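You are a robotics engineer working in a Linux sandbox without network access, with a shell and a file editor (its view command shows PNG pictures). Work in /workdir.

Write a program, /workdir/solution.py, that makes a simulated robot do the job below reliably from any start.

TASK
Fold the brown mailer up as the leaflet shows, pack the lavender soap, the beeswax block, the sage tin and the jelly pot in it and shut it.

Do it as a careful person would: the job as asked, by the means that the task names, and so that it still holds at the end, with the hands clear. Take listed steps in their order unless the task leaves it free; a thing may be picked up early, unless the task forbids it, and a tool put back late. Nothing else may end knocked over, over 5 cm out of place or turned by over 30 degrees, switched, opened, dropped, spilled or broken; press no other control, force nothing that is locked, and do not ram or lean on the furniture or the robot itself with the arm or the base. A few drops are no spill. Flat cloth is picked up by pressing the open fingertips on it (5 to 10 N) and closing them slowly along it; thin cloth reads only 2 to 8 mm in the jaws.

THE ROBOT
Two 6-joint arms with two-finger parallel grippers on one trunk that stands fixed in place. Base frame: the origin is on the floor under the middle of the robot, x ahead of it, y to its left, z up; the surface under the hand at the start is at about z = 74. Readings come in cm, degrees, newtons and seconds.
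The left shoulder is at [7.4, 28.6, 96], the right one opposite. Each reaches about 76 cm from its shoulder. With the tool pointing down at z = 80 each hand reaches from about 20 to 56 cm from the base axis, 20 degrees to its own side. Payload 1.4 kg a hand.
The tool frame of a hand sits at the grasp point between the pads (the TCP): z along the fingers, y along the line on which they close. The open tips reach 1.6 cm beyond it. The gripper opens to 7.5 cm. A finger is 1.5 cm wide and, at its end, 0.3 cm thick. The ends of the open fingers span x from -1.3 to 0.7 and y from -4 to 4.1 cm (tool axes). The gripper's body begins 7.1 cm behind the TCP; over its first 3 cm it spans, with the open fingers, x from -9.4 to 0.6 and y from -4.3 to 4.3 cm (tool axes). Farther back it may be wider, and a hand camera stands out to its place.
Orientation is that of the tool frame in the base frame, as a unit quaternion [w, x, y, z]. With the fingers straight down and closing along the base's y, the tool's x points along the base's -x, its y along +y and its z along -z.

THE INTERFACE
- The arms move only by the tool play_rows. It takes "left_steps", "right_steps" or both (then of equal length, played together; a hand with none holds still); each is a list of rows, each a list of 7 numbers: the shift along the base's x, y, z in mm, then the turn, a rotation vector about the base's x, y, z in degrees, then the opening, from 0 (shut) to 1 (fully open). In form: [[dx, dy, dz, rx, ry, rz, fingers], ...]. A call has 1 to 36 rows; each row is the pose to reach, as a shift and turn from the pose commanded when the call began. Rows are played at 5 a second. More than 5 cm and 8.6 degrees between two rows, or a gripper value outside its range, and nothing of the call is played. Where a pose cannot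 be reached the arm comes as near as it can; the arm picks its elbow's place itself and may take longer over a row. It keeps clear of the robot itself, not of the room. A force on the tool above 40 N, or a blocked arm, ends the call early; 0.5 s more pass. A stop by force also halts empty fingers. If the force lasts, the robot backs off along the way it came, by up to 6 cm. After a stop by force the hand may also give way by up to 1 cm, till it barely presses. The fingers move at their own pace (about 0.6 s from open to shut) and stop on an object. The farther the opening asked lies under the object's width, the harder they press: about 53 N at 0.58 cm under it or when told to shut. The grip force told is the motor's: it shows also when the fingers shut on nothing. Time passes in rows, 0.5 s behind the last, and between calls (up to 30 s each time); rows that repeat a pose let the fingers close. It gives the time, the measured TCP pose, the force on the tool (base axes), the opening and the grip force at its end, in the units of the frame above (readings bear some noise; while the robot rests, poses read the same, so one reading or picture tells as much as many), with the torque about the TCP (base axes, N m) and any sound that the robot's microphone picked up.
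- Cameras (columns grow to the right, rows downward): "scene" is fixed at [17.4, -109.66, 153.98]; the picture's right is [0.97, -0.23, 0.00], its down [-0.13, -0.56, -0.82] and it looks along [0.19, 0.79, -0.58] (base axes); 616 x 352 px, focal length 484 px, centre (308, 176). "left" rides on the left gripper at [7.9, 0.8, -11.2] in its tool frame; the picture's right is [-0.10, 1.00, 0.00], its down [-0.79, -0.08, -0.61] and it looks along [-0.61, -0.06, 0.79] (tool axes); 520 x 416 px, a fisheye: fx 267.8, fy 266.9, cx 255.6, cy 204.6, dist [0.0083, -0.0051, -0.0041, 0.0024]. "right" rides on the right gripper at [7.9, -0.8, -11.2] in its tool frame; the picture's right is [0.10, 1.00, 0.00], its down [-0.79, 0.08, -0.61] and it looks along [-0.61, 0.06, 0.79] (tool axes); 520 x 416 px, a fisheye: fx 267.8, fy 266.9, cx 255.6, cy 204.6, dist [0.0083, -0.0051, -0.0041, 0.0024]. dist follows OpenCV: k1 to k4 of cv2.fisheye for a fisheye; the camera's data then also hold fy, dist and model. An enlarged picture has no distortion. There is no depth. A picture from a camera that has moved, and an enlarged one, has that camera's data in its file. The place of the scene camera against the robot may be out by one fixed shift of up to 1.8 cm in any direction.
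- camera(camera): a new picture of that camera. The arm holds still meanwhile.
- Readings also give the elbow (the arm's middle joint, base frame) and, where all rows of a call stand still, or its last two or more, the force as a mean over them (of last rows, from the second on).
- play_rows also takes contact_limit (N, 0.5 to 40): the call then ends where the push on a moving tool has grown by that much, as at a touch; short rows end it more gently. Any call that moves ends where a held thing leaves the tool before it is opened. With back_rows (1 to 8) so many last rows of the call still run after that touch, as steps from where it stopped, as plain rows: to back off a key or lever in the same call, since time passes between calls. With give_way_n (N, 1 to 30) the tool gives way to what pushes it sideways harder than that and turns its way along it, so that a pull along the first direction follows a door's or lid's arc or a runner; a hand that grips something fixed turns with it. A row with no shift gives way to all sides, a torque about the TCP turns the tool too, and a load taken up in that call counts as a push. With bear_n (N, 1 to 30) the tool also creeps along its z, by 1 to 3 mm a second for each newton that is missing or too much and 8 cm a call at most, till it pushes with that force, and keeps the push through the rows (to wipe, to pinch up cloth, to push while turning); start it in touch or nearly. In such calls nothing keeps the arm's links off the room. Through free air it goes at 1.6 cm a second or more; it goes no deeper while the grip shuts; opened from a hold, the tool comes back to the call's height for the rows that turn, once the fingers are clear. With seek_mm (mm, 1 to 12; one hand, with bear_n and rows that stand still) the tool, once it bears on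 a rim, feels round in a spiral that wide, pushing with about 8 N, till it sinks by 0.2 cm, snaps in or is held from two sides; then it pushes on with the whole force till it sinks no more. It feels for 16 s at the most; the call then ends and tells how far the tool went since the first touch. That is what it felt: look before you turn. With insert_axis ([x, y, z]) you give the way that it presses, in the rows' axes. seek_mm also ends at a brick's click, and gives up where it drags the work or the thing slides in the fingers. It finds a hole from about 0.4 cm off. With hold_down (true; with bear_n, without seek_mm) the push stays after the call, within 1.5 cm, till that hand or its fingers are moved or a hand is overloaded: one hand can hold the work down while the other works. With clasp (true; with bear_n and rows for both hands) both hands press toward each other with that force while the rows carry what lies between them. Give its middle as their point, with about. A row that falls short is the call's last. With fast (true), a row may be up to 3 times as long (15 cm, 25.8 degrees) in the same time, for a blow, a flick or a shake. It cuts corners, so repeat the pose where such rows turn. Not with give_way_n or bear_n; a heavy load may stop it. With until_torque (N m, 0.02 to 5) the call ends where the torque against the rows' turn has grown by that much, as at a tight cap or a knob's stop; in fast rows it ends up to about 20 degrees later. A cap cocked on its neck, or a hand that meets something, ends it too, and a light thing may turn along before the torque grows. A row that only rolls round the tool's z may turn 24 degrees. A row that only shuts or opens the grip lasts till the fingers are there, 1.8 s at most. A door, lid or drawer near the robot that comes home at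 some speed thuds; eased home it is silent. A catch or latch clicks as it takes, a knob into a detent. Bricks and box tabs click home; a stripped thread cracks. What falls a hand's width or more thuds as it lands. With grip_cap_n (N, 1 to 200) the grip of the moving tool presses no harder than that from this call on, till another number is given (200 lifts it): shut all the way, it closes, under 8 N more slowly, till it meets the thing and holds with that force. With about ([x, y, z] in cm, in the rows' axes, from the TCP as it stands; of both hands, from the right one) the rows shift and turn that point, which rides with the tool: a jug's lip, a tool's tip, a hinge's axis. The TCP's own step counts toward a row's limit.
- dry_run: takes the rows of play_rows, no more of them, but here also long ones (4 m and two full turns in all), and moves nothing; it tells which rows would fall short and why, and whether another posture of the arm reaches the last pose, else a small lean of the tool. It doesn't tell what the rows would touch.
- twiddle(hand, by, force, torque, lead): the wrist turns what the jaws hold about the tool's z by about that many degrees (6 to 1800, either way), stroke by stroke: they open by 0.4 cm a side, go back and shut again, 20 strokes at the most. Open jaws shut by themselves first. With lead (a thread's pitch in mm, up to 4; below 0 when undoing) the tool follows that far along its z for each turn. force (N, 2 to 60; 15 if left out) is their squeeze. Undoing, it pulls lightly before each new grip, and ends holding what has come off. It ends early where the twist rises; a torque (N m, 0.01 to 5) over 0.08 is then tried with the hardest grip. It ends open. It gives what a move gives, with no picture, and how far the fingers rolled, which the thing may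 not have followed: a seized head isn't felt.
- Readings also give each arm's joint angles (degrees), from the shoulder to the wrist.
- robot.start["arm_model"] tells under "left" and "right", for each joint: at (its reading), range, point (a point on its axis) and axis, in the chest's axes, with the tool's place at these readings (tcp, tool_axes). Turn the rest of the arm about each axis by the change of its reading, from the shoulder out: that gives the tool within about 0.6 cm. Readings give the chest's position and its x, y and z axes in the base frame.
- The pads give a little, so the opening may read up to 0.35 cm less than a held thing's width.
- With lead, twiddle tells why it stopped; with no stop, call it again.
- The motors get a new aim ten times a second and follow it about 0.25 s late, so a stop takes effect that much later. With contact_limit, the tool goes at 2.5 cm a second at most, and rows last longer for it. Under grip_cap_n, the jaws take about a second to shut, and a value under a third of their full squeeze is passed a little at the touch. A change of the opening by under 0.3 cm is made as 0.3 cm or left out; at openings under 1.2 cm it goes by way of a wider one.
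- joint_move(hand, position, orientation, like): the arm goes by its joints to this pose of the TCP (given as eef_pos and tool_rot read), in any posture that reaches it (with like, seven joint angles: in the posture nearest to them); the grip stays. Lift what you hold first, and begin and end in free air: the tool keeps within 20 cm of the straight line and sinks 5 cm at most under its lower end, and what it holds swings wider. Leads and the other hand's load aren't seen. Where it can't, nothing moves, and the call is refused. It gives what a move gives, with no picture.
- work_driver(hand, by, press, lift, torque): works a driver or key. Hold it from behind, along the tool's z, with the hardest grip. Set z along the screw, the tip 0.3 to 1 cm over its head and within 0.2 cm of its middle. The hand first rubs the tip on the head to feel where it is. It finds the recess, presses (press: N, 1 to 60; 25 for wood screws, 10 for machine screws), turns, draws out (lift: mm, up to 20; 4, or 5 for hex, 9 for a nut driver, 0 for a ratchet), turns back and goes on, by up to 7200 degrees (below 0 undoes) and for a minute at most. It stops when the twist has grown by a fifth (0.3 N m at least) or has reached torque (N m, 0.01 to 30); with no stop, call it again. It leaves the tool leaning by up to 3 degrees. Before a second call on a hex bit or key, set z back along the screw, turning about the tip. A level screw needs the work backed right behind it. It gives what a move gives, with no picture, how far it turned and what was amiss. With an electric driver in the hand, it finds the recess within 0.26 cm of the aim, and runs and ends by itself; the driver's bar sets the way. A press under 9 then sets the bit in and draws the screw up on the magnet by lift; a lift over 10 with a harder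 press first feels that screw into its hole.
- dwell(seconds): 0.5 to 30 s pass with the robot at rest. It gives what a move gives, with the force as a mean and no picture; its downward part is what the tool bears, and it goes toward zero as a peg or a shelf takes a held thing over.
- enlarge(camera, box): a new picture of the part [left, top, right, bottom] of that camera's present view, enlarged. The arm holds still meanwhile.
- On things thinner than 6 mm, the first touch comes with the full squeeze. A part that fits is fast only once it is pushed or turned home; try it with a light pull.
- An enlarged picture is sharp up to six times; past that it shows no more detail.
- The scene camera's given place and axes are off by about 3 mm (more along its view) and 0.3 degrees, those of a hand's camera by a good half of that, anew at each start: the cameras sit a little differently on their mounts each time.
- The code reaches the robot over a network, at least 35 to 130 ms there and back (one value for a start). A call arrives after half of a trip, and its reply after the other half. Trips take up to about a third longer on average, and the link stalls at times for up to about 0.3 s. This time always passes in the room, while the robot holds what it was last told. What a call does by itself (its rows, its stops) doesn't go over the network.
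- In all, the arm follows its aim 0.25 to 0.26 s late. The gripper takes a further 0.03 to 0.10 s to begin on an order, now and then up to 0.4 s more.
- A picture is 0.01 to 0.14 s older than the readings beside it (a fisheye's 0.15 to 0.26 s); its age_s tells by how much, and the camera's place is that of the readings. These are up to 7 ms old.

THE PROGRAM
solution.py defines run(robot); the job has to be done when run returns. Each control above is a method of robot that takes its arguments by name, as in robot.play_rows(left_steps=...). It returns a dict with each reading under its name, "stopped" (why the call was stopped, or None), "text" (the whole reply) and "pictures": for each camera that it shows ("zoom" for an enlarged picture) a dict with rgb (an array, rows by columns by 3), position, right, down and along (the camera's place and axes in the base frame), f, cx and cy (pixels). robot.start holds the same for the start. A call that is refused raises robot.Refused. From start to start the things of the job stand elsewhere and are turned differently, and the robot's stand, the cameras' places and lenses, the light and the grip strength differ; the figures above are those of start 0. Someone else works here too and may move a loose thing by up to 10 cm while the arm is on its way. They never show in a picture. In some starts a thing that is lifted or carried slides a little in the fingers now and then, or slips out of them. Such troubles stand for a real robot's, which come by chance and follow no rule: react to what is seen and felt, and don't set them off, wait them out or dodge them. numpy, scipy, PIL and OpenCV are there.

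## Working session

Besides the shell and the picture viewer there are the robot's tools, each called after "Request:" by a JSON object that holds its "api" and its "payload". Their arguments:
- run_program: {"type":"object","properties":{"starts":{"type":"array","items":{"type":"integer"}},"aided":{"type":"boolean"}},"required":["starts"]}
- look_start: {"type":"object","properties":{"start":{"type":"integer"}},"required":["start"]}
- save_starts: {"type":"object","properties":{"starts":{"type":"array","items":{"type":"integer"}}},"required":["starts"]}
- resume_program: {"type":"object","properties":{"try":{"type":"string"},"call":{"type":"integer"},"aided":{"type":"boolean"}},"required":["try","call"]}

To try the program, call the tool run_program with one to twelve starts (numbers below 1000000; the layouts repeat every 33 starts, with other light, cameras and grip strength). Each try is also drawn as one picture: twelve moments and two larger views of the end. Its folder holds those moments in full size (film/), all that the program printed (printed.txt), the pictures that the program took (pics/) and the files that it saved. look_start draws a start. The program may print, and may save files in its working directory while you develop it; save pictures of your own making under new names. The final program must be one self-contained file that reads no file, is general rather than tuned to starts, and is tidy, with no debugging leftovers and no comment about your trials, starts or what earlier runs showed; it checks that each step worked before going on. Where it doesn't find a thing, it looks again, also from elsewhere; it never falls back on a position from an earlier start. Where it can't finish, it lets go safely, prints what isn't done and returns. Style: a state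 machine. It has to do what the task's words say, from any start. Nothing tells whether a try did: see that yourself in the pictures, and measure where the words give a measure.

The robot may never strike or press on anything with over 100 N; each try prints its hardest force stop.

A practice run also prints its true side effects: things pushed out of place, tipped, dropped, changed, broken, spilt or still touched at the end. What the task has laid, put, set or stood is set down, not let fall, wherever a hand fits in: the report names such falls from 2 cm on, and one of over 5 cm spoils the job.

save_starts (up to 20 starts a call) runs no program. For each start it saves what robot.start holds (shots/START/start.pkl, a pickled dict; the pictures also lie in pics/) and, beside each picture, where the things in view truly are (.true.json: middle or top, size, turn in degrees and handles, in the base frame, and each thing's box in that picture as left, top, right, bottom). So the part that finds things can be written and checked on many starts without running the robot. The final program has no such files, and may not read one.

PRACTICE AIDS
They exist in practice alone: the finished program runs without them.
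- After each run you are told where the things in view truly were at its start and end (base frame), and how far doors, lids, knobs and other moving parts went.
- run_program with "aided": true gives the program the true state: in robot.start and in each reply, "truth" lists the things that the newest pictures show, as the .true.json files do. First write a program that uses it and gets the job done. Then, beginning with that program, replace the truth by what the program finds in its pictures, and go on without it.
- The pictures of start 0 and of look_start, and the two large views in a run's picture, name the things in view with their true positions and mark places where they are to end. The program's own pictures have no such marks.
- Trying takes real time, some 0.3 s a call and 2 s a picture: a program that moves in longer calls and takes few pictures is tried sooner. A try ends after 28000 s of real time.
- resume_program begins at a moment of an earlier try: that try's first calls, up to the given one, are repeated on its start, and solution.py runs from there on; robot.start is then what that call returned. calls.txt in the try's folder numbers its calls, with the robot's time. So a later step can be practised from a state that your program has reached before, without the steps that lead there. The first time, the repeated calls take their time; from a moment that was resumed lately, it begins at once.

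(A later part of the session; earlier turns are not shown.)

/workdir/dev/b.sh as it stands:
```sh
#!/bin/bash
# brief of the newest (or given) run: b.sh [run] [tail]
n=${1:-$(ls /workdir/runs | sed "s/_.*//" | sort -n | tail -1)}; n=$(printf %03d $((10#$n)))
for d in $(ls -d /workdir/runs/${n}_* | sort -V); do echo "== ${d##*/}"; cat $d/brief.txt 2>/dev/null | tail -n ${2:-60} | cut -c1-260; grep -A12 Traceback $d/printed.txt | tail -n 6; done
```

Request:
{"api": "run_program", "payload": {"starts": [51,52,53,55,57,59,60,61,62,63,64,65], "aided": true}}

```text
start 51: the program ran to its end; ended at 1834 s after 809 calls; force stops 0; side effects: none; picture: runs/092_start51/film.png
truly, at the start (base frame, cm): brown mailer middle [37.8, -1.9, 74.1], turned -125.0 degrees; lavender soap middle [34.5, -32.6, 75.2], turned 110.0 degrees; brown mailer inside top [38.1, -2.1, 74.3], turned -125.0 degrees; beeswax block middle [43.1, 35.4, 75.0], turned -176.0 degrees; sage tin middle [30.9, 23.4, 75.2], turned 98.0 degrees; jelly pot middle [24.4, -24.9, 75.9], turned -116.0 degrees; brown mailer right back ear middle [38.2, -17.2, 74.1], turned to 0.0 degrees (shut 90.0, open 0.0); brown mailer right outer wall middle [30.3, -12.5, 74.1], turned to 0.0 degrees (shut 90.0, open 0.0); brown mailer right wall top middle [28.2, -15.4, 74.1], turned to 0.0 degrees (shut 90.0, open 0.0); brown mailer right inner wall middle [26.3, -18.2, 74.1], turned to 0.0 degrees (shut 90.0, open 0.0); brown mailer right lid wing middle [46.5, -21.6, 74.1], turned to 0.0 degrees (shut 90.0, open 0.0); brown mailer left front ear middle [37.3, 13.4, 74.1], turned to -0.0 degrees (shut 90.0, open 0.0); brown mailer front wall middle [30.2, 3.4, 74.1], turned to 0.0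 degrees (shut 90.0, open 0.0); brown mailer back wall middle [45.4, -7.3, 74.1], turned to -0.0 degrees (shut 90.0, open 0.0); brown mailer right front ear middle [23.2, -6.6, 74.1], turned to -0.0 degrees (shut 90.0, open 0.0); brown mailer lid middle [52.8, -12.6, 74.1], turned to -0.0 degrees (shut 90.0, open 0.0)
truly, at the end (base frame, cm): brown mailer middle [39.5, 0.9, 74.1], turned -88.0 degrees; brown mailer left wall top middle [39.3, 10.4, 80.4], turned to 93.7 degrees (shut 90.0, open 0.0); brown mailer right wall top middle [39.8, -8.6, 80.5], turned to 87.8 degrees (shut 90.0, open 0.0); brown mailer left outer wall middle [39.3, 10.8, 77.3], turned to 89.6 degrees (shut 90.0, open 0.0); brown mailer left inner wall middle [39.3, 10.1, 77.3], turned to 85.7 degrees (shut 90.0, open 0.0); brown mailer left lid wing middle [39.3, 9.4, 77.9], turned to 94.5 degrees (shut 90.0, open 0.0); brown mailer right outer wall middle [39.8, -8.9, 77.3], turned to 89.6 degrees (shut 90.0, open 0.0); brown mailer right inner wall middle [39.8, -8.2, 77.4], turned to 91.6 degrees (shut 90.0, open 0.0); brown mailer lid middle [39.6, 0.9, 80.2], turned to 91.0 degrees (shut 90.0, open 0.0); brown mailer front wall middle [33.4, 0.8, 77.3], turned to 89.2 degrees (shut 90.0, open 0.0); brown mailer back wall middle [45.6, 1.1, 77.3], turned to 91.2 degrees (shut 90.0, open 0.0)
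truly, parts that move: brown mailer right back ear turns from 90 (shut) to 0 (open) degrees: 0 at the start, -26.7 to 150.8 on the way, 89.5 at the end; brown mailer right outer wall turns from 90 (shut) to 0 (open) degrees: 0 at the start, -3 to 90.4 on the way, 89.6 at the end; brown mailer right wall top turns from 90 (shut) to 0 (open) degrees: 0 at the start, 0 to 89.2 on the way, 87.8 at the end; brown mailer right inner wall turns from 90 (shut) to 0 (open) degrees: 0 at the start, 0 to 108.4 on the way, 91.6 at the end; brown mailer right lid wing turns from 90 (shut) to 0 (open) degrees: 0 at the start, -2.9 to 156.4 on the way, 89.1 at the end; brown mailer left front ear turns from 90 (shut) to 0 (open) degrees: -0 at the start, -53.6 to 155.3 on the way, 89.5 at the end; brown mailer front wall turns from 90 (shut) to 0 (open) degrees: 0 at the start, 0 to 154.8 on the way, 89.2 at the end; brown mailer back wall turns from 90 (shut) to 0 (open) degrees: -0 at the start, -0 to 91.2 on the way, 91.2 at the end

start 52: the program ran to its end; ended at 933 s after 364 calls; force stops 0; side effects: none; picture: runs/092_start52/film.png
truly, at the start (base frame, cm): brown mailer middle [40.9, -0.1, 74.1], turned -78.0 degrees; lavender soap middle [65.9, -16.1, 75.2], turned 107.0 degrees; brown mailer inside top [41.3, 0.0, 74.3], turned -78.0 degrees; beeswax block middle [47.1, 25.3, 75.0], turned -85.0 degrees; sage tin middle [28.6, 29.9, 75.2], turned -16.0 degrees; jelly pot middle [45.6, -27.7, 75.9], turned -34.0 degrees; brown mailer right front ear middle [34.4, -14.0, 74.1], turned to -0.0 degrees (shut 90.0, open 0.0); brown mailer front wall middle [31.8, -2.0, 74.1], turned to 0.0 degrees (shut 90.0, open 0.0); brown mailer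 right outer wall middle [43.6, -12.8, 74.1], turned to 0.0 degrees (shut 90.0, open 0.0); brown mailer right wall top middle [44.3, -16.2, 74.1], turned to 0.0 degrees (shut 90.0, open 0.0); brown mailer right inner wall middle [45.0, -19.6, 74.1], turned to 0.0 degrees (shut 90.0, open 0.0); brown mailer left front ear middle [29.4, 10.0, 74.1], turned to -0.0 degrees (shut 90.0, open 0.0); brown mailer left wall top middle [37.5, 16.0, 74.1], turned to 0.0 degrees (shut 90.0, open 0.0); brown mailer left inner wall middle [36.7, 19.4, 74.1], turned to 0.0 degrees (shut 90.0, open 0.0); brown mailer left outer wall middle [38.2, 12.6, 74.1], turned to 0.0 degrees (shut 90.0, open 0.0); brown mailer right back ear middle [52.4, -10.1, 74.1], turned to 0.0 degrees (shut 90.0, open 0.0)
truly, at the end (base frame, cm): brown mailer middle [41.9, -0.9, 74.1], turned -85.0 degrees; lavender soap middle [65.9, -16.1, 75.2], turned 107.0 degrees; brown mailer inside top [42.3, -0.9, 74.3], turned -85.0 degrees; beeswax block middle [47.2, 35.7, 75.0], turned 10.0 degrees; sage tin middle [28.6, 29.9, 75.2], turned -16.0 degrees; jelly pot middle [44.7, -36.2, 75.9], turned -43.0 degrees; brown mailer lid middle [50.5, -0.1, 86.2], turned to 0.4 degrees (shut 90.0, open 0.0); brown mailer back wall middle [48.6, -0.3, 77.2], turned to 77.9 degrees (shut 90.0, open 0.0); brown mailer right lid wing middle [51.6, -11.1, 86.3], turned to -0.0 degrees (shut 90.0, open 0.0); brown mailer right front ear middle [38.7, -10.7, 77.6], turned to 90.4 degrees (shut 90.0, open 0.0); brown mailer front wall middle [35.2, -1.6, 77.2], turned to 79.2 degrees (shut 90.0, open 0.0); brown mailer right back ear middle [50.8, -12.1, 76.9], turned to -24.6 degrees (shut 90.0, open 0.0); brown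 mailer tuck flap middle [52.3, 0.0, 94.8], turned to -0.0 degrees (shut 90.0, open 0.0); brown mailer right outer wall middle [43.1, -13.9, 74.2], turned to 0.0 degrees (shut 90.0, open 0.0); brown mailer left back ear middle [45.1, 8.7, 77.7], turned to 93.9 degrees (shut 90.0, open 0.0); brown mailer left lid wing middle [49.3, 10.8, 86.3], turned to 4.5 degrees (shut 90.0, open 0.0)
truly, parts that move: brown mailer right front ear turns from 90 (shut) to 0 (open) degrees: -0 at the start, -24.8 to 151 on the way, 90.4 at the end; brown mailer front wall turns from 90 (shut) to 0 (open) degrees: 0 at the start, 0 to 146.7 on the way, 79.2 at the end; brown mailer right outer wall turns from 90 (shut) to 0 (open) degrees: 0 at the start, 0 to 0.8 on the way, 0 at the end; brown mailer right wall top turns from 90 (shut) to 0 (open) degrees: 0 at the start, 0 to 1.7 on the way, 1.1 at the end; brown mailer right inner wall turns from 90 (shut) to 0 (open) degrees: 0 at the start, 0 to 0 on the way, -0 at the end; brown mailer left front ear turns from 90 (shut) to 0 (open) degrees: -0 at the start, -24.8 to 162.4 on the way, 97.5 at the end; brown mailer left wall top turns from 90 (shut) to 0 (open) degrees: 0 at the start, 0 to 0.7 on the way, 0.6 at the end; brown mailer left inner wall turns from 90 (shut) to 0 (open) degrees: 0 at the start, 0 to 0.1 on the way, 0.1 at the end
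ears: the hands find no room
ears: the hands find no room

start 53: the program ran to its end; ended at 1146 s after 462 calls; force stops 0; side effects: gift box left side is still touched; picture: runs/092_start53/film.png
truly, at the start (base frame, cm): brown mailer middle [38.3, -3.9, 74.1], turned -80.0 degrees; lavender soap middle [63.2, -33.5, 75.2], turned -49.0 degrees; brown mailer inside top [38.7, -3.8, 74.3], turned -80.0 degrees; beeswax block middle [42.6, 20.0, 75.0], turned 148.0 degrees; sage tin middle [62.8, 19.5, 75.2], turned -131.0 degrees; jelly pot middle [54.3, -28.9, 75.9], turned 155.0 degrees; brown mailer left outer wall middle [35.9, 8.9, 74.1], turned to 0.0 degrees (shut 90.0, open 0.0); brown mailer left front ear middle [27.0, 6.5, 74.1], turned to -0.0 degrees (shut 90.0, open 0.0); brown mailer left wall top middle [35.3, 12.3, 74.1], turned to 0.0 degrees (shut 90.0, open 0.0); brown mailer left inner wall middle [34.7, 15.7, 74.1], turned to 0.0 degrees (shut 90.0, open 0.0); brown mailer left back ear middle [45.1, 9.8, 74.1], turned to 0.0 degrees (shut 90.0, open 0.0); brown mailer front wall middle [29.2, -5.6, 74.1], turned to 0.0 degrees (shut 90.0, open 0.0); brown mailer back wall middle [47.4, -2.2, 74.1], turned to -0.0 degrees (shut 90.0, open 0.0); brown mailer left lid wing middle [54.5, 10.3, 74.1], turned to 0.0 degrees (shut 90.0, open 0.0); brown mailer right front ear middle [31.5, -17.6, 74.1], turned to -0.0 degrees (shut 90.0, open 0.0); brown mailer lid middle [56.4, -0.6, 74.1], turned to -0.0 degrees (shut 90.0, open 0.0)
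truly, at the end (base frame, cm): brown mailer middle [40.5, -0.4, 74.1], turned -92.0 degrees; lavender soap middle [63.2, -33.5, 75.2], turned -49.0 degrees; brown mailer inside top [40.9, -0.4, 74.3], turned -92.0 degrees; sage tin middle [54.4, 38.6, 75.2], turned -106.0 degrees; jelly pot middle [54.3, -28.9, 75.9], turned 155.0 degrees; brown mailer left outer wall middle [41.0, 12.6, 74.1], turned to -0.0 degrees (shut 90.0, open 0.0); brown mailer left wall top middle [41.1, 16.1, 74.2], turned to 0.9 degrees (shut 90.0, open 0.0); brown mailer left front ear middle [37.3, 9.3, 77.3], turned to 88.7 degrees (shut 90.0, open 0.0); brown mailer left inner wall middle [41.2, 19.5, 74.2], turned to 0.8 degrees (shut 90.0, open 0.0); brown mailer left back ear middle [44.3, 9.0, 77.2], turned to 88.5 degrees (shut 90.0, open 0.0); brown mailer right wall top middle [40.0, -14.2, 79.4], turned to 35.4 degrees (shut 90.0, open 0.0); brown mailer right inner wall middle [40.1, -11.3, 80.9], turned to 71.0 degrees (shut 90.0, open 0.0); brown mailer right lid wing middle [46.0, -11.6, 86.5], turned to 7.4 degrees (shut 90.0, open 0.0); brown mailer right outer wall middle [40.1, -12.2, 76.6], turned to 51.6 degrees (shut 90.0, open 0.0); brown mailer left lid wing middle [47.2, 10.4, 86.5], turned to -1.3 degrees (shut 90.0, open 0.0); brown mailer right front ear middle [36.6, -9.8, 77.3], turned to 88.9 degrees (shut 90.0, open 0.0)
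truly, parts that move: brown mailer left outer wall turns from 90 (shut) to 0 (open) degrees: 0 at the start, -2.4 to 1.6 on the way, -0 at the end; brown mailer left front ear turns from 90 (shut) to 0 (open) degrees: -0 at the start, -23.7 to 148.6 on the way, 88.7 at the end; brown mailer left wall top turns from 90 (shut) to 0 (open) degrees: 0 at the start, 0 to 1.3 on the way, 0.9 at the end; brown mailer left inner wall turns from 90 (shut) to 0 (open) degrees: 0 at the start, 0 to 1 on the way, 0.8 at the end; brown mailer left back ear turns from 90 (shut) to 0 (open) degrees: 0 at the start, -44 to 148.4 on the way, 88.5 at the end; brown mailer front wall turns from 90 (shut) to 0 (open) degrees: 0 at the start, 0 to 146.4 on the way, 87.9 at the end; brown mailer back wall turns from 90 (shut) to 0 (open) degrees: -0 at the start, -0 to 92.5 on the way, 91.6 at the end; brown mailer left lid wing turns from 90 (shut) to 0 (open) degrees: 0 at the start, -1.8 to 9.4 on the way, -1.3 at the end

start 55: the program ran to its end; ended at 1945 s after 836 calls; force stops 0; side effects: none; picture: runs/092_start55/film.png
truly, at the start (base frame, cm): brown mailer middle [39.9, 3.7, 74.1], turned -105.0 degrees; lavender soap middle [46.3, -19.2, 75.2], turned -64.0 degrees; brown mailer inside top [40.2, 3.6, 74.3], turned -105.0 degrees; beeswax block middle [35.1, 43.0, 75.0], turned -112.0 degrees; sage tin middle [68.4, 22.0, 75.2], turned 178.0 degrees; jelly pot middle [59.5, -24.0, 75.9], turned 101.0 degrees; brown mailer left front ear middle [34.2, 17.9, 74.1], turned to -0.0 degrees (shut 90.0, open 0.0); brown mailer left wall top middle [44.1, 19.6, 74.1], turned to 0.0 degrees (shut 90.0, open 0.0); brown mailer left inner wall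 middle [45.0, 22.9, 74.1], turned to 0.0 degrees (shut 90.0, open 0.0); brown mailer left outer wall middle [43.2, 16.3, 74.1], turned to 0.0 degrees (shut 90.0, open 0.0); brown mailer front wall middle [30.9, 6.1, 74.1], turned to 0.0 degrees (shut 90.0, open 0.0); brown mailer left back ear middle [51.9, 13.2, 74.1], turned to 0.0 degrees (shut 90.0, open 0.0); brown mailer back wall middle [48.9, 1.3, 74.1], turned to -0.0 degrees (shut 90.0, open 0.0); brown mailer left lid wing middle [60.6, 9.6, 74.1], turned to 0.0 degrees (shut 90.0, open 0.0); brown mailer right front ear middle [27.8, -5.7, 74.1], turned to -0.0 degrees (shut 90.0, open 0.0); brown mailer right outer wall middle [36.5, -8.9, 74.1], turned to 0.0 degrees (shut 90.0, open 0.0)
truly, at the end (base frame, cm): brown mailer right wall top middle [39.6, -10.2, 80.4], turned to 92.8 degrees (shut 90.0, open 0.0); brown mailer right outer wall middle [39.5, -10.5, 77.3], turned to 89.6 degrees (shut 90.0, open 0.0); brown mailer left wall top middle [41.8, 8.7, 80.4], turned to 93.8 degrees (shut 90.0, open 0.0); brown mailer right inner wall middle [39.6, -9.8, 77.3], turned to 86.6 degrees (shut 90.0, open 0.0); brown mailer left outer wall middle [41.9, 9.0, 77.3], turned to 89.6 degrees (shut 90.0, open 0.0); brown mailer left inner wall middle [41.8, 8.3, 77.3], turned to 85.6 degrees (shut 90.0, open 0.0); brown mailer lid middle [40.7, -0.8, 80.2], turned to 91.0 degrees (shut 90.0, open 0.0); brown mailer front wall middle [34.5, 0.0, 77.3], turned to 89.2 degrees (shut 90.0, open 0.0); brown mailer tuck flap middle [34.8, -0.1, 77.2], turned to 88.6 degrees (shut 90.0, open 0.0); brown mailer back wall middle [46.7, -1.5, 77.3], turned to 91.2 degrees (shut 90.0, open 0.0)
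truly, parts that move: brown mailer left front ear turns from 90 (shut) to 0 (open) degrees: -0 at the start, -27.8 to 149.9 on the way, 89.5 at the end; brown mailer left wall top turns from 90 (shut) to 0 (open) degrees: 0 at the start, 0 to 94.9 on the way, 93.8 at the end; brown mailer left inner wall turns from 90 (shut) to 0 (open) degrees: 0 at the start, 0 to 104.8 on the way, 85.6 at the end; brown mailer left outer wall turns from 90 (shut) to 0 (open) degrees: 0 at the start, 0 to 90.4 on the way, 89.6 at the end; brown mailer front wall turns from 90 (shut) to 0 (open) degrees: 0 at the start, 0 to 148.1 on the way, 89.2 at the end; brown mailer left back ear turns from 90 (shut) to 0 (open) degrees: 0 at the start, -27.8 to 146.1 on the way, 89.6 at the end; brown mailer back wall turns from 90 (shut) to 0 (open) degrees: -0 at the start, -0 to 92.2 on the way, 91.2 at the end; brown mailer left lid wing turns from 90 (shut) to 0 (open) degrees: 0 at the start, 0 to 156.1 on the way, 93.4 at the end
pack: the jelly pot is not where it was

start 57: the program ran to its end; ended at 1884 s after 859 calls; force stops 1, the hardest at 40 N; side effects: none; picture: runs/092_start57/film.png
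truly, at the start (base frame, cm): brown mailer middle [32.3, -7.1, 74.1], turned -105.0 degrees; lavender soap middle [50.0, -34.2, 75.2], turned -73.0 degrees; brown mailer inside top [32.6, -7.2, 74.3], turned -105.0 degrees; beeswax block middle [52.1, 13.0, 75.0], turned -91.0 degrees; sage tin middle [30.9, 20.8, 75.2], turned 70.0 degrees; jelly pot middle [40.8, -39.5, 75.9], turned -67.0 degrees; brown mailer right outer wall middle [28.8, -19.6, 74.1], turned to 0.0 degrees (shut 90.0, open 0.0); brown mailer right back ear middle [37.8, -21.3, 74.1], turned to 0.0 degrees (shut 90.0, open 0.0); brown mailer left wall top middle [36.6, 8.8, 74.1], turned to 0.0 degrees (shut 90.0, open 0.0); brown mailer left outer wall middle [35.7, 5.4, 74.1], turned to 0.0 degrees (shut 90.0, open 0.0); brown mailer right wall top middle [27.9, -23.0, 74.1], turned to 0.0 degrees (shut 90.0, open 0.0); brown mailer left front ear middle [26.7, 7.1, 74.1], turned to -0.0 degrees (shut 90.0, open 0.0); brown mailer left inner wall middle [37.5, 12.1, 74.1], turned to 0.0 degrees (shut 90.0, open 0.0); brown mailer right inner wall middle [27.0, -26.3, 74.1], turned to 0.0 degrees (shut 90.0, open 0.0); brown mailer back wall middle [41.2, -9.6, 74.1], turned to -0.0 degrees (shut 90.0, open 0.0); brown mailer right front ear middle [20.2, -16.5, 74.1], turned to -0.0 degrees (shut 90.0, open 0.0)
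truly, at the end (base frame, cm): brown mailer left wall top middle [40.3, 9.9, 80.4], turned to 93.5 degrees (shut 90.0, open 0.0); brown mailer right wall top middle [40.5, -9.2, 80.4], turned to 91.1 degrees (shut 90.0, open 0.0); brown mailer left outer wall middle [40.3, 10.2, 77.3], turned to 89.6 degrees (shut 90.0, open 0.0); brown mailer right outer wall middle [40.5, -9.5, 77.3], turned to 89.6 degrees (shut 90.0, open 0.0); brown mailer left inner wall middle [40.3, 9.5, 77.3], turned to 85.8 degrees (shut 90.0, open 0.0); brown mailer right inner wall middle [40.5, -8.8, 77.3], turned to 88.3 degrees (shut 90.0, open 0.0); brown mailer lid middle [40.4, 0.4, 80.2], turned to 91.0 degrees (shut 90.0, open 0.0); brown mailer front wall middle [34.2, 0.3, 77.3], turned to 89.2 degrees (shut 90.0, open 0.0); brown mailer tuck flap middle [34.5, 0.3, 77.2], turned to 88.6 degrees (shut 90.0, open 0.0); brown mailer back wall middle [46.5, 0.4, 77.3], turned to 91.2 degrees (shut 90.0, open 0.0)
truly, parts that move: brown mailer right outer wall turns from 90 (shut) to 0 (open) degrees: 0 at the start, 0 to 90.4 on the way, 89.6 at the end; brown mailer right back ear turns from 90 (shut) to 0 (open) degrees: 0 at the start, -27.8 to 150.7 on the way, 89.5 at the end; brown mailer left wall top turns from 90 (shut) to 0 (open) degrees: 0 at the start, 0 to 94.6 on the way, 93.5 at the end; brown mailer left outer wall turns from 90 (shut) to 0 (open) degrees: 0 at the start, -0.1 to 90.2 on the way, 89.6 at the end; brown mailer right wall top turns from 90 (shut) to 0 (open) degrees: 0 at the start, 0 to 92.6 on the way, 91.1 at the end; brown mailer left front ear turns from 90 (shut) to 0 (open) degrees: -0 at the start, -27.8 to 143.8 on the way, 89.5 at the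 end; brown mailer left inner wall turns from 90 (shut) to 0 (open) degrees: 0 at the start, 0 to 108.7 on the way, 85.8 at the end; brown mailer right inner wall turns from 90 (shut) to 0 (open) degrees: 0 at the start, 0 to 105.4 on the way, 88.3 at the end

start 59: the program ran to its end; ended at 1417 s after 597 calls; force stops 1, the hardest at 40 N; side effects: gift box left side is still touched; picture: runs/092_start59/film.png
truly, at the start (base frame, cm): brown mailer middle [42.7, 3.5, 74.1], turned -118.0 degrees; lavender soap middle [61.7, -20.2, 75.2], turned 170.0 degrees; brown mailer inside top [43.0, 3.3, 74.3], turned -118.0 degrees; beeswax block middle [41.5, 27.5, 75.0], turned 12.0 degrees; sage tin middle [57.8, 32.9, 75.2], turned 81.0 degrees; jelly pot middle [47.3, -32.5, 75.9], turned -141.0 degrees; brown mailer front wall middle [34.5, 7.8, 74.1], turned to 0.0 degrees (shut 90.0, open 0.0); brown mailer left front ear middle [40.3, 18.6, 74.1], turned to -0.0 degrees (shut 90.0, open 0.0); brown mailer right front ear middle [28.9, -3.0, 74.1], turned to -0.0 degrees (shut 90.0, open 0.0); brown mailer left outer wall middle [48.8, 15.0, 74.1], turned to 0.0 degrees (shut 90.0, open 0.0); brown mailer left wall top middle [50.4, 18.1, 74.1], turned to 0.0 degrees (shut 90.0, open 0.0); brown mailer left inner wall middle [52.0, 21.1, 74.1], turned to 0.0 degrees (shut 90.0, open 0.0); brown mailer right outer wall middle [36.6, -8.0, 74.1], turned to 0.0 degrees (shut 90.0, open 0.0); brown mailer back wall middle [50.9, -0.8, 74.1], turned to -0.0 degrees (shut 90.0, open 0.0); brown mailer right wall top middle [35.0, -11.1, 74.1], turned to 0.0 degrees (shut 90.0, open 0.0); brown mailer left back ear middle [56.5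, 10.1, 74.1], turned to 0.0 degrees (shut 90.0, open 0.0)
truly, at the end (base frame, cm): brown mailer middle [43.3, 5.1, 74.2], turned -108.0 degrees; lavender soap middle [44.0, -41.5, 75.2], turned 160.0 degrees; brown mailer inside top [43.7, 5.0, 74.3], turned -108.0 degrees; beeswax block middle [45.3, 32.7, 75.0], turned 2.0 degrees; sage tin middle [57.8, 32.9, 75.2], turned 81.0 degrees; jelly pot middle [47.3, -32.5, 75.9], turned -141.0 degrees; brown mailer left outer wall middle [47.2, 17.5, 74.1], turned to -0.0 degrees (shut 90.0, open 0.0); brown mailer left wall top middle [48.3, 20.8, 74.2], turned to 0.9 degrees (shut 90.0, open 0.0); brown mailer left front ear middle [42.8, 15.3, 77.3], turned to 88.3 degrees (shut 90.0, open 0.0); brown mailer left inner wall middle [49.3, 24.1, 74.2], turned to 0.1 degrees (shut 90.0, open 0.0); brown mailer right lid wing middle [44.9, -6.9, 86.5], turned to 18.6 degrees (shut 90.0, open 0.0); brown mailer left back ear middle [49.4, 13.2, 77.1], turned to 88.1 degrees (shut 90.0, open 0.0); brown mailer right inner wall middle [40.2, -4.7, 80.5], turned to 68.9 degrees (shut 90.0, open 0.0); brown mailer lid middle [48.9, 3.3, 86.4], turned to -0.3 degrees (shut 90.0, open 0.0); brown mailer right wall top middle [39.3, -7.7, 79.6], turned to 46.8 degrees (shut 90.0, open 0.0); brown mailer tuck flap middle [48.7, 3.4, 95.2], turned to -0.0 degrees (shut 90.0, open 0.0)
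truly, parts that move: brown mailer front wall turns from 90 (shut) to 0 (open) degrees: 0 at the start, 0 to 145.7 on the way, 87.5 at the end; brown mailer left front ear turns from 90 (shut) to 0 (open) degrees: -0 at the start, -21.8 to 148.2 on the way, 88.3 at the end; brown mailer right front ear turns from 90 (shut) to 0 (open) degrees: -0 at the start, -21.8 to 158.3 on the way, 88.8 at the end; brown mailer left outer wall turns from 90 (shut) to 0 (open) degrees: 0 at the start, 0 to 3.5 on the way, -0 at the end; brown mailer left wall top turns from 90 (shut) to 0 (open) degrees: 0 at the start, 0 to 1.3 on the way, 0.9 at the end; brown mailer left inner wall turns from 90 (shut) to 0 (open) degrees: 0 at the start, 0 to 0.1 on the way, 0.1 at the end; brown mailer right outer wall turns from 90 (shut) to 0 (open) degrees: 0 at the start, -2.7 to 94.5 on the way, 54.4 at the end; brown mailer back wall turns from 90 (shut) to 0 (open) degrees: -0 at the start, -0 to 93.9 on the way, 83.3 at the end
side_walls: the right hand was stopped
side_walls: the right hand cannot get out of the way

start 60: the program ran to its end; ended at 1924 s after 844 calls; force stops 0; side effects: none; picture: runs/092_start60/film.png
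truly, at the start (base frame, cm): brown mailer middle [32.3, 0.7, 74.1], turned -101.0 degrees; lavender soap middle [44.3, -35.4, 75.2], turned -164.0 degrees; brown mailer inside top [32.7, 0.6, 74.3], turned -101.0 degrees; beeswax block middle [51.8, 25.1, 75.0], turned -120.0 degrees; sage tin middle [35.3, 31.7, 75.2], turned 155.0 degrees; jelly pot middle [64.8, -23.0, 75.9], turned -119.0 degrees; brown mailer left inner wall middle [36.2, 20.2, 74.1], turned to 0.0 degrees (shut 90.0, open 0.0); brown mailer left wall top middle [35.5, 16.9, 74.1], turned to 0.0 degrees (shut 90.0, open 0.0); brown mailer left outer wall middle [34.8, 13.5, 74.1], turned to 0.0 degrees (shut 90.0, open 0.0); brown mailer right outer wall middle [29.8, -12.0, 74.1], turned to 0.0 degrees (shut 90.0, open 0.0); brown mailer right wall top middle [29.1, -15.5, 74.1], turned to 0.0 degrees (shut 90.0, open 0.0); brown mailer left front ear middle [25.7, 14.5, 74.1], turned to -0.0 degrees (shut 90.0, open 0.0); brown mailer right inner wall middle [28.4, -18.8, 74.1], turned to 0.0 degrees (shut 90.0, open 0.0); brown mailer left back ear middle [43.7, 10.9, 74.1], turned to 0.0 degrees (shut 90.0, open 0.0); brown mailer right back ear middle [38.9, -13.1, 74.1], turned to 0.0 degrees (shut 90.0, open 0.0); brown mailer right front ear middle [20.9, -9.5, 74.1], turned to -0.0 degrees (shut 90.0, open 0.0)
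truly, at the end (base frame, cm): brown mailer middle [39.0, -0.5, 74.1], turned -94.0 degrees; brown mailer right wall top middle [38.3, -10.0, 80.4], turned to 91.9 degrees (shut 90.0, open 0.0); brown mailer left wall top middle [39.7, 9.0, 80.5], turned to 86.7 degrees (shut 90.0, open 0.0); brown mailer right outer wall middle [38.2, -10.4, 77.3], turned to 89.6 degrees (shut 90.0, open 0.0); brown mailer right inner wall middle [38.3, -9.7, 77.3], turned to 87.5 degrees (shut 90.0, open 0.0); brown mailer left outer wall middle [39.7, 9.3, 77.3], turned to 89.6 degrees (shut 90.0, open 0.0); brown mailer left inner wall middle [39.6, 8.6, 77.4], turned to 92.6 degrees (shut 90.0, open 0.0); brown mailer lid middle [39.0, -0.5, 80.2], turned to 91.0 degrees (shut 90.0, open 0.0); brown mailer front wall middle [32.8, -0.1, 77.3], turned to 89.2 degrees (shut 90.0, open 0.0)
truly, parts that move: brown mailer left inner wall turns from 90 (shut) to 0 (open) degrees: 0 at the start, 0 to 109.9 on the way, 92.6 at the end; brown mailer left wall top turns from 90 (shut) to 0 (open) degrees: 0 at the start, 0 to 88.4 on the way, 86.7 at the end; brown mailer left outer wall turns from 90 (shut) to 0 (open) degrees: 0 at the start, -0.1 to 90.4 on the way, 89.6 at the end; brown mailer right outer wall turns from 90 (shut) to 0 (open) degrees: 0 at the start, 0 to 90.4 on the way, 89.6 at the end; brown mailer right wall top turns from 90 (shut) to 0 (open) degrees: 0 at the start, 0 to 94.8 on the way, 91.9 at the end; brown mailer left front ear turns from 90 (shut) to 0 (open) degrees: -0 at the start, -21.9 to 148.5 on the way, 89.5 at the end; brown mailer right inner wall turns from 90 (shut) to 0 (open) degrees: 0 at the start, 0 to 110.2 on the way, 87.5 at the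 end; brown mailer left back ear turns from 90 (shut) to 0 (open) degrees: 0 at the start, -27.8 to 142.3 on the way, 89.6 at the end
pack: the left hand cannot get out of the way
pack: the jelly pot is not in the fingers

start 61: the program ran to its end; ended at 905 s after 344 calls; force stops 0; side effects: none; picture: runs/092_start61/film.png
truly, at the start (base frame, cm): brown mailer middle [32.5, 0.7, 74.1], turned -106.0 degrees; lavender soap middle [49.4, -32.4, 75.2], turned -115.0 degrees; brown mailer inside top [32.9, 0.5, 74.3], turned -106.0 degrees; beeswax block middle [49.5, 25.7, 75.0], turned 119.0 degrees; sage tin middle [23.2, 34.0, 75.2], turned 112.0 degrees; jelly pot middle [65.0, -25.7, 75.9], turned -113.0 degrees; brown mailer left front ear middle [27.2, 15.0, 74.1], turned to -0.0 degrees (shut 90.0, open 0.0); brown mailer left outer wall middle [36.2, 13.1, 74.1], turned to 0.0 degrees (shut 90.0, open 0.0); brown mailer left wall top middle [37.2, 16.5, 74.1], turned to 0.0 degrees (shut 90.0, open 0.0); brown mailer front wall middle [23.6, 3.3, 74.1], turned to 0.0 degrees (shut 90.0, open 0.0); brown mailer left inner wall middle [38.2, 19.8, 74.1], turned to 0.0 degrees (shut 90.0, open 0.0); brown mailer right outer wall middle [28.8, -11.8, 74.1], turned to 0.0 degrees (shut 90.0, open 0.0); brown mailer right wall top middle [27.9, -15.2, 74.1], turned to 0.0 degrees (shut 90.0, open 0.0); brown mailer right inner wall middle [26.9, -18.4, 74.1], turned to 0.0 degrees (shut 90.0, open 0.0); brown mailer right back ear middle [37.9, -13.7, 74.1], turned to 0.0 degrees (shut 90.0, open 0.0); brown mailer left back ear middle [44.8, 9.8, 74.1], turned to 0.0 degrees (shut 90.0, open 0.0)
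truly, at the end (base frame, cm): brown mailer middle [42.6, -0.2, 74.1], turned -83.0 degrees; lavender soap middle [49.4, -32.4, 75.2], turned -115.0 degrees; brown mailer inside top [43.0, -0.2, 74.3], turned -83.0 degrees; beeswax block middle [44.0, 35.8, 75.0], turned -170.0 degrees; sage tin middle [23.2, 34.0, 75.2], turned 112.0 degrees; jelly pot middle [65.0, -25.7, 75.9], turned -113.0 degrees; brown mailer left inner wall middle [40.2, 19.5, 74.3], turned to -0.0 degrees (shut 90.0, open 0.0); brown mailer left wall top middle [40.6, 16.1, 74.2], turned to 0.9 degrees (shut 90.0, open 0.0); brown mailer right inner wall middle [45.0, -20.0, 74.2], turned to 0.1 degrees (shut 90.0, open 0.0); brown mailer right wall top middle [44.6, -16.6, 74.2], turned to 0.8 degrees (shut 90.0, open 0.0); brown mailer right front ear middle [39.6, -9.7, 77.7], turned to 99.6 degrees (shut 90.0, open 0.0); brown mailer left front ear middle [37.4, 8.6, 77.7], turned to 92.2 degrees (shut 90.0, open 0.0); brown mailer left outer wall middle [41.1, 12.7, 74.2], turned to 0.7 degrees (shut 90.0, open 0.0); brown mailer left lid wing middle [52.5, 12.1, 85.4], turned to -0.9 degrees (shut 90.0, open 0.0); brown mailer right outer wall middle [44.2, -13.1, 74.2], turned to 0.1 degrees (shut 90.0, open 0.0); brown mailer left back ear middle [46.4, 9.9, 78.1], turned to 87.4 degrees (shut 90.0, open 0.0)
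truly, parts that move: brown mailer left front ear turns from 90 (shut) to 0 (open) degrees: -0 at the start, -26.7 to 154 on the way, 92.2 at the end; brown mailer left outer wall turns from 90 (shut) to 0 (open) degrees: 0 at the start, -0.1 to 0.8 on the way, 0.7 at the end; brown mailer left wall top turns from 90 (shut) to 0 (open) degrees: 0 at the start, 0 to 1.6 on the way, 0.9 at the end; brown mailer front wall turns from 90 (shut) to 0 (open) degrees: 0 at the start, 0 to 147.3 on the way, 77.7 at the end; brown mailer left inner wall turns from 90 (shut) to 0 (open) degrees: 0 at the start, 0 to 0 on the way, -0 at the end; brown mailer right outer wall turns from 90 (shut) to 0 (open) degrees: 0 at the start, 0 to 3.3 on the way, 0.1 at the end; brown mailer right wall top turns from 90 (shut) to 0 (open) degrees: 0 at the start, 0 to 1 on the way, 0.8 at the end; brown mailer right inner wall turns from 90 (shut) to 0 (open) degrees: 0 at the start, 0 to 0.1 on the way, 0.1 at the end
ears: the hands find no room
ears: the hands find no room

start 62: the program ran to its end; ended at 2028 s after 861 calls; force stops 0; side effects: none; picture: runs/092_start62/film.png
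truly, at the start (base frame, cm): brown mailer middle [27.8, 7.2, 74.1], turned -79.0 degrees; lavender soap middle [38.1, -22.2, 75.2], turned 122.0 degrees; brown mailer inside top [28.1, 7.3, 74.3], turned -79.0 degrees; beeswax block middle [37.1, 30.0, 75.0], turned -161.0 degrees; sage tin middle [43.1, 41.3, 75.2], turned -169.0 degrees; jelly pot middle [27.0, -23.2, 75.9], turned -4.0 degrees; brown mailer right outer wall middle [30.2, -5.6, 74.1], turned to 0.0 degrees (shut 90.0, open 0.0); brown mailer right front ear middle [21.1, -6.6, 74.1], turned to -0.0 degrees (shut 90.0, open 0.0); brown mailer right wall top middle [30.9, -9.0, 74.1], turned to 0.0 degrees (shut 90.0, open 0.0); brown mailer right inner wall middle [31.6, -12.3, 74.1], turned to 0.0 degrees (shut 90.0, open 0.0); brown mailer front wall middle [18.6, 5.4, 74.1], turned to 0.0 degrees (shut 90.0, open 0.0); brown mailer right back ear middle [39.1, -3.1, 74.1], turned to 0.0 degrees (shut 90.0, open 0.0); brown mailer back wall middle [36.9, 9.0, 74.1], turned to -0.0 degrees (shut 90.0, open 0.0); brown mailer left back ear middle [34.4, 21.0, 74.1], turned to 0.0 degrees (shut 90.0, open 0.0); brown mailer left wall top middle [24.6, 23.4, 74.1], turned to 0.0 degrees (shut 90.0, open 0.0); brown mailer left outer wall middle [25.3, 20.0, 74.1], turned to 0.0 degrees (shut 90.0, open 0.0)
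truly, at the end (base frame, cm): brown mailer middle [39.7, -0.1, 74.1], turned -85.0 degrees; brown mailer right wall top middle [40.5, -9.6, 80.5], turned to 85.6 degrees (shut 90.0, open 0.0); brown mailer left wall top middle [38.9, 9.3, 80.4], turned to 92.4 degrees (shut 90.0, open 0.0); brown mailer right outer wall middle [40.5, -10.0, 77.3], turned to 89.6 degrees (shut 90.0, open 0.0); brown mailer left outer wall middle [38.8, 9.7, 77.3], turned to 89.6 degrees (shut 90.0, open 0.0); brown mailer right inner wall middle [40.4, -9.2, 77.4], turned to 93.7 degrees (shut 90.0, open 0.0); brown mailer left inner wall middle [38.9, 9.0, 77.3], turned to 86.9 degrees (shut 90.0, open 0.0); brown mailer left lid wing middle [39.0, 8.4, 77.9], turned to 92.1 degrees (shut 90.0, open 0.0); brown mailer lid middle [39.7, -0.1, 80.2], turned to 91.0 degrees (shut 90.0, open 0.0); brown mailer front wall middle [33.5, -0.7, 77.3], turned to 89.2 degrees (shut 90.0, open 0.0); brown mailer back wall middle [45.7, 0.4, 77.3], turned to 91.2 degrees (shut 90.0, open 0.0)
truly, parts that move: brown mailer right outer wall turns from 90 (shut) to 0 (open) degrees: 0 at the start, -0.1 to 90.4 on the way, 89.6 at the end; brown mailer right front ear turns from 90 (shut) to 0 (open) degrees: -0 at the start, -27.8 to 150 on the way, 89.5 at the end; brown mailer right wall top turns from 90 (shut) to 0 (open) degrees: 0 at the start, 0 to 87.9 on the way, 85.6 at the end; brown mailer right inner wall turns from 90 (shut) to 0 (open) degrees: 0 at the start, 0 to 110.9 on the way, 93.7 at the end; brown mailer front wall turns from 90 (shut) to 0 (open) degrees: 0 at the start, 0 to 148.2 on the way, 89.2 at the end; brown mailer right back ear turns from 90 (shut) to 0 (open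) degrees: 0 at the start, -18.5 to 143 on the way, 89.5 at the end; brown mailer back wall turns from 90 (shut) to 0 (open) degrees: -0 at the start, -0 to 91.2 on the way, 91.2 at the end; brown mailer left back ear turns from 90 (shut) to 0 (open) degrees: 0 at the start, -17.9 to 151.6 on the way, 89.6 at the end

start 63: the program ran to its end; ended at 1975 s after 808 calls; force stops 0; side effects: none; picture: runs/092_start63/film.png
truly, at the start (base frame, cm): brown mailer middle [33.5, 4.6, 74.1], turned -99.0 degrees; lavender soap middle [48.5, -18.0, 75.2], turned 79.0 degrees; brown mailer inside top [33.9, 4.5, 74.3], turned -99.0 degrees; beeswax block middle [26.9, 44.0, 75.0], turned -53.0 degrees; sage tin middle [56.1, 32.2, 75.2], turned 174.0 degrees; jelly pot middle [57.1, -14.0, 75.9], turned 31.0 degrees; brown mailer left wall top middle [35.9, 20.9, 74.1], turned to 0.0 degrees (shut 90.0, open 0.0); brown mailer left outer wall middle [35.4, 17.5, 74.1], turned to 0.0 degrees (shut 90.0, open 0.0); brown mailer left inner wall middle [36.4, 24.3, 74.1], turned to 0.0 degrees (shut 90.0, open 0.0); brown mailer left front ear middle [26.2, 18.1, 74.1], turned to -0.0 degrees (shut 90.0, open 0.0); brown mailer left back ear middle [44.4, 15.3, 74.1], turned to 0.0 degrees (shut 90.0, open 0.0); brown mailer front wall middle [24.3, 6.0, 74.1], turned to 0.0 degrees (shut 90.0, open 0.0); brown mailer back wall middle [42.7, 3.2, 74.1], turned to -0.0 degrees (shut 90.0, open 0.0); brown mailer left lid wing middle [53.5, 12.8, 74.1], turned to 0.0 degrees (shut 90.0, open 0.0); brown mailer lid middle [51.7, 1.9, 74.1], turned to -0.0 degrees (shut 90.0, open 0.0); brown mailer right inner wall middle [30.5, -15.1, 74.1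], turned to 0.0 degrees (shut 90.0, open 0.0)
truly, at the end (base frame, cm): brown mailer left wall top middle [41.2, 9.9, 80.5], turned to 86.6 degrees (shut 90.0, open 0.0); brown mailer right wall top middle [41.1, -9.1, 80.4], turned to 91.5 degrees (shut 90.0, open 0.0); brown mailer left outer wall middle [41.2, 10.3, 77.3], turned to 89.6 degrees (shut 90.0, open 0.0); brown mailer right outer wall middle [41.1, -9.4, 77.3], turned to 89.6 degrees (shut 90.0, open 0.0); brown mailer left inner wall middle [41.2, 9.6, 77.4], turned to 92.7 degrees (shut 90.0, open 0.0); brown mailer left lid wing middle [41.2, 8.7, 77.9], turned to 99.0 degrees (shut 90.0, open 0.0); brown mailer right inner wall middle [41.1, -8.7, 77.3], turned to 87.9 degrees (shut 90.0, open 0.0); brown mailer lid middle [41.2, 0.4, 80.2], turned to 91.1 degrees (shut 90.0, open 0.0); brown mailer front wall middle [35.0, 0.4, 77.3], turned to 89.3 degrees (shut 90.0, open 0.0); brown mailer back wall middle [47.2, 0.4, 77.3], turned to 91.1 degrees (shut 90.0, open 0.0)
truly, parts that move: brown mailer left wall top turns from 90 (shut) to 0 (open) degrees: 0 at the start, 0 to 91.3 on the way, 86.6 at the end; brown mailer left outer wall turns from 90 (shut) to 0 (open) degrees: 0 at the start, -0.2 to 90.4 on the way, 89.6 at the end; brown mailer left inner wall turns from 90 (shut) to 0 (open) degrees: 0 at the start, 0 to 107.1 on the way, 92.7 at the end; brown mailer left front ear turns from 90 (shut) to 0 (open) degrees: -0 at the start, -27.8 to 150.2 on the way, 89.5 at the end; brown mailer left back ear turns from 90 (shut) to 0 (open) degrees: 0 at the start, -31.1 to 157.2 on the way, 89.6 at the end; brown mailer front wall turns from 90 (shut) to 0 (open) degrees: 0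 at the start, 0 to 148.2 on the way, 89.3 at the end; brown mailer back wall turns from 90 (shut) to 0 (open) degrees: -0 at the start, -0.1 to 91.6 on the way, 91.1 at the end; brown mailer left lid wing turns from 90 (shut) to 0 (open) degrees: 0 at the start, -4.8 to 165.1 on the way, 99 at the end

start 64: the program ran to its end; ended at 1861 s after 828 calls; force stops 0; side effects: none; picture: runs/092_start64/film.png
truly, at the start (base frame, cm): brown mailer middle [39.2, 7.2, 74.1], turned -108.0 degrees; lavender soap middle [41.5, -29.5, 75.2], turned -27.0 degrees; brown mailer inside top [39.6, 7.0, 74.3], turned -108.0 degrees; beeswax block middle [50.0, 38.7, 75.0], turned 179.0 degrees; sage tin middle [59.4, 27.1, 75.2], turned 141.0 degrees; jelly pot middle [54.5, -28.8, 75.9], turned -14.0 degrees; brown mailer right wall top middle [34.0, -8.5, 74.1], turned to 0.0 degrees (shut 90.0, open 0.0); brown mailer right outer wall middle [35.1, -5.2, 74.1], turned to 0.0 degrees (shut 90.0, open 0.0); brown mailer right inner wall middle [32.9, -11.7, 74.1], turned to 0.0 degrees (shut 90.0, open 0.0); brown mailer right front ear middle [26.6, -1.6, 74.1], turned to -0.0 degrees (shut 90.0, open 0.0); brown mailer right back ear middle [44.0, -7.4, 74.1], turned to 0.0 degrees (shut 90.0, open 0.0); brown mailer front wall middle [30.4, 10.1, 74.1], turned to 0.0 degrees (shut 90.0, open 0.0); brown mailer left front ear middle [34.4, 21.7, 74.1], turned to -0.0 degrees (shut 90.0, open 0.0); brown mailer left outer wall middle [43.3, 19.5, 74.1], turned to 0.0 degrees (shut 90.0, open 0.0); brown mailer back wall middle [48.0, 4.2, 74.1], turned to -0.0 degrees (shut 90.0, open 0.0); brown mailer left wall top middle [44.4, 22.8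, 74.1], turned to 0.0 degrees (shut 90.0, open 0.0)
truly, at the end (base frame, cm): brown mailer left wall top middle [39.1, 10.0, 80.4], turned to 91.4 degrees (shut 90.0, open 0.0); brown mailer right wall top middle [40.1, -9.0, 80.5], turned to 87.9 degrees (shut 90.0, open 0.0); brown mailer left outer wall middle [39.1, 10.4, 77.3], turned to 89.6 degrees (shut 90.0, open 0.0); brown mailer right outer wall middle [40.1, -9.3, 77.3], turned to 89.6 degrees (shut 90.0, open 0.0); brown mailer left inner wall middle [39.1, 9.7, 77.3], turned to 87.9 degrees (shut 90.0, open 0.0); brown mailer right inner wall middle [40.1, -8.6, 77.4], turned to 91.5 degrees (shut 90.0, open 0.0); brown mailer lid middle [39.6, 0.5, 80.2], turned to 91.0 degrees (shut 90.0, open 0.0); brown mailer front wall middle [33.4, 0.2, 77.3], turned to 89.2 degrees (shut 90.0, open 0.0); brown mailer tuck flap middle [33.7, 0.2, 77.2], turned to 88.6 degrees (shut 90.0, open 0.0); brown mailer back wall middle [45.7, 0.9, 77.3], turned to 91.2 degrees (shut 90.0, open 0.0)
truly, parts that move: brown mailer right wall top turns from 90 (shut) to 0 (open) degrees: 0 at the start, 0 to 88.7 on the way, 87.9 at the end; brown mailer right outer wall turns from 90 (shut) to 0 (open) degrees: 0 at the start, -2.2 to 90.4 on the way, 89.6 at the end; brown mailer right inner wall turns from 90 (shut) to 0 (open) degrees: 0 at the start, 0 to 109.9 on the way, 91.5 at the end; brown mailer right front ear turns from 90 (shut) to 0 (open) degrees: -0 at the start, -27.8 to 150.6 on the way, 89.5 at the end; brown mailer right back ear turns from 90 (shut) to 0 (open) degrees: 0 at the start, -41.5 to 157.9 on the way, 89.5 at the end; brown mailer front wall turns from 90 (shut) to 0 (open) degrees: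 0 at the start, 0 to 148.1 on the way, 89.2 at the end; brown mailer left front ear turns from 90 (shut) to 0 (open) degrees: -0 at the start, -27.8 to 158.6 on the way, 89.5 at the end; brown mailer left outer wall turns from 90 (shut) to 0 (open) degrees: 0 at the start, 0 to 90.4 on the way, 89.6 at the end
pack: the lavender soap is not where it was

start 65: the program ran to its end; ended at 1869 s after 803 calls; force stops 0; side effects: none; picture: runs/092_start65/film.png
truly, at the start (base frame, cm): brown mailer middle [41.9, -7.7, 74.1], turned -76.0 degrees; lavender soap middle [63.1, -27.9, 75.2], turned 70.0 degrees; brown mailer inside top [42.3, -7.6, 74.3], turned -76.0 degrees; beeswax block middle [46.9, 23.9, 75.0], turned -37.0 degrees; sage tin middle [31.8, 28.9, 75.2], turned -6.0 degrees; jelly pot middle [39.0, -44.2, 75.9], turned -60.0 degrees; brown mailer right front ear middle [35.9, -21.8, 74.1], turned to -0.0 degrees (shut 90.0, open 0.0); brown mailer left front ear middle [30.1, 2.0, 74.1], turned to -0.0 degrees (shut 90.0, open 0.0); brown mailer right outer wall middle [45.0, -20.3, 74.1], turned to 0.0 degrees (shut 90.0, open 0.0); brown mailer right wall top middle [45.9, -23.7, 74.1], turned to 0.0 degrees (shut 90.0, open 0.0); brown mailer right inner wall middle [46.7, -27.1, 74.1], turned to 0.0 degrees (shut 90.0, open 0.0); brown mailer front wall middle [32.9, -9.9, 74.1], turned to 0.0 degrees (shut 90.0, open 0.0); brown mailer left wall top middle [38.0, 8.3, 74.1], turned to 0.0 degrees (shut 90.0, open 0.0); brown mailer left outer wall middle [38.8, 4.9, 74.1], turned to 0.0 degrees (shut 90.0, open 0.0); brown mailer left inner wall middle [37.2, 11.6, 74.1], turned to 0.0 degrees (shut 90.0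, open 0.0); brown mailer right back ear middle [53.8, -17.4, 74.1], turned to 0.0 degrees (shut 90.0, open 0.0)
truly, at the end (base frame, cm): brown mailer middle [40.5, -1.3, 74.1], turned -92.0 degrees; lavender soap middle [39.8, 4.3, 75.5], turned -5.0 degrees; brown mailer inside top [40.9, -1.3, 74.3], turned -92.0 degrees; beeswax block middle [40.5, -1.0, 75.3], turned -3.0 degrees; sage tin middle [37.8, -5.6, 75.5], turned -83.0 degrees; brown mailer right wall top middle [40.1, -10.8, 80.4], turned to 93.1 degrees (shut 90.0, open 0.0); brown mailer right outer wall middle [40.1, -11.2, 77.3], turned to 89.6 degrees (shut 90.0, open 0.0); brown mailer left wall top middle [40.8, 8.2, 80.5], turned to 88.5 degrees (shut 90.0, open 0.0); brown mailer right inner wall middle [40.1, -10.4, 77.3], turned to 86.3 degrees (shut 90.0, open 0.0); brown mailer left outer wall middle [40.8, 8.5, 77.3], turned to 89.6 degrees (shut 90.0, open 0.0); brown mailer left inner wall middle [40.8, 7.8, 77.4], turned to 90.8 degrees (shut 90.0, open 0.0); brown mailer left lid wing middle [40.8, 7.2, 77.9], turned to 95.0 degrees (shut 90.0, open 0.0); brown mailer lid middle [40.5, -1.3, 80.2], turned to 91.0 degrees (shut 90.0, open 0.0); brown mailer front wall middle [34.3, -1.1, 77.3], turned to 89.2 degrees (shut 90.0, open 0.0); brown mailer tuck flap middle [34.6, -1.1, 77.2], turned to 88.6 degrees (shut 90.0, open 0.0)
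truly, parts that move: brown mailer right front ear turns from 90 (shut) to 0 (open) degrees: -0 at the start, -27.8 to 169.2 on the way, 89.6 at the end; brown mailer left front ear turns from 90 (shut) to 0 (open) degrees: -0 at the start, -27.8 to 155.1 on the way, 89.5 at the end; brown mailer right outer wall turns from 90 (shut) to 0 (open) degrees: 0 at the start, -1.1 to 90.4 on the way, 89.6 at the end; brown mailer right wall top turns from 90 (shut) to 0 (open) degrees: 0 at the start, 0 to 94.1 on the way, 93.1 at the end; brown mailer right inner wall turns from 90 (shut) to 0 (open) degrees: 0 at the start, 0 to 102.3 on the way, 86.3 at the end; brown mailer front wall turns from 90 (shut) to 0 (open) degrees: 0 at the start, 0 to 148 on the way, 89.2 at the end; brown mailer left wall top turns from 90 (shut) to 0 (open) degrees: 0 at the start, 0 to 89.4 on the way, 88.5 at the end; brown mailer left outer wall turns from 90 (shut) to 0 (open) degrees: 0 at the start, -2.5 to 90.5 on the way, 89.6 at the end
```

```bash
cd /workdir/dev && cp -r src old/src_092 && ./b.sh 092 260 > /tmp/b092.txt; awk '/^==/ || /!!/ || / shut / || /END/' /tmp/b092.txt | cut -c1-190
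```

```text
== 092_start51
#733 shut shut_lid | BOX 39.5 0.9 2 lid 88 tuck 92
#792 shut press_lid | 
END #809 cpu 165 real 2739
== 092_start52
#308 ears bend:beR !! #308 NoR the hands find no room @ choose<prepare<bend<crease | 
#351 ears bend:beR !! #351 NoR the hands find no room @ choose<prepare<bend<crease | 
#362 ears bend:beR !! #364 NoR the hands find no room @ choose<prepare<bend<crease | 
END #364 cpu 86 real 1339
== 092_start53
END #462 cpu 113 real 1740
== 092_start55
#596 pack !! #602 Tro the jelly pot is not where it was @ spot<take_up<towards_slot | lid -2
#763 shut shut_lid | BOX 40.7 -0.8 -7 lid 91 tuck 89
#819 shut press_lid | 
END #836 cpu 174 real 2924
== 092_start57
#771 shut shut_lid | lid 91(b88) tuck 89
#844 shut press_lid | 
END #859 cpu 170 real 2846
== 092_start59
#405 side_walls roll:r !! #414 Tro the right hand was stopped @ shove<dev_shove<roll | oR 92(b32) tR 23(b2) iR 11(b2) feR 118(b95) beR 99(b93)
#488 side_walls bend:front !! #489 Tro the right hand cannot get out of the way @ retire<bring<arrive<hold<prepare<bend | tR 49(b30) iR 0(b29) wR 38(b7)
END #596 cpu 163 real 2017
== 092_start60
#590 pack !! #591 Tro the left hand cannot get out of the way @ retire<take_up<towards_slot | lid -1
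#601 pack !! #616 Tro the jelly pot is not in the fingers @ check_grip<take_up<towards_slot | 
#774 shut shut_lid | BOX 39.0 -0.5 -4 lid 91 tuck 89
#827 shut press_lid | 
END #844 cpu 180 real 2882
== 092_start61
#320 ears bend:beR !! #320 NoR the hands find no room @ choose<prepare<bend<crease | 
#331 ears haul bend:beR !! #332 NoR the hands find no room @ choose<prepare<bend<crease | 
#343 ears haul bend:beR !! #344 NoR the hands find no room @ choose<prepare<bend<crease | 
END #344 cpu 80 real 1281
== 092_start62
#791 shut shut_lid | BOX 39.7 -0.1 5 lid 88 tuck 91
#844 shut press_lid | 
END #861 cpu 197 real 2960
== 092_start63
#727 shut shut_lid | lid 91(b87) tuck 88
#783 shut press_lid | lid 91(b85)
#794 shut press_lid | lid 91(b85)
END #808 cpu 181 real 2979
== 092_start64
#643 pack !! #648 Tro the lavender soap is not where it was @ spot<take_up<towards_slot | 
#755 shut shut_lid | BOX 39.6 0.5 3 lid 91 tuck 89
#811 shut press_lid | 
END #828 cpu 164 real 2720
== 092_start65
#741 shut shut_lid | lid 91 tuck 89
END #803 cpu 194 real 2825
```

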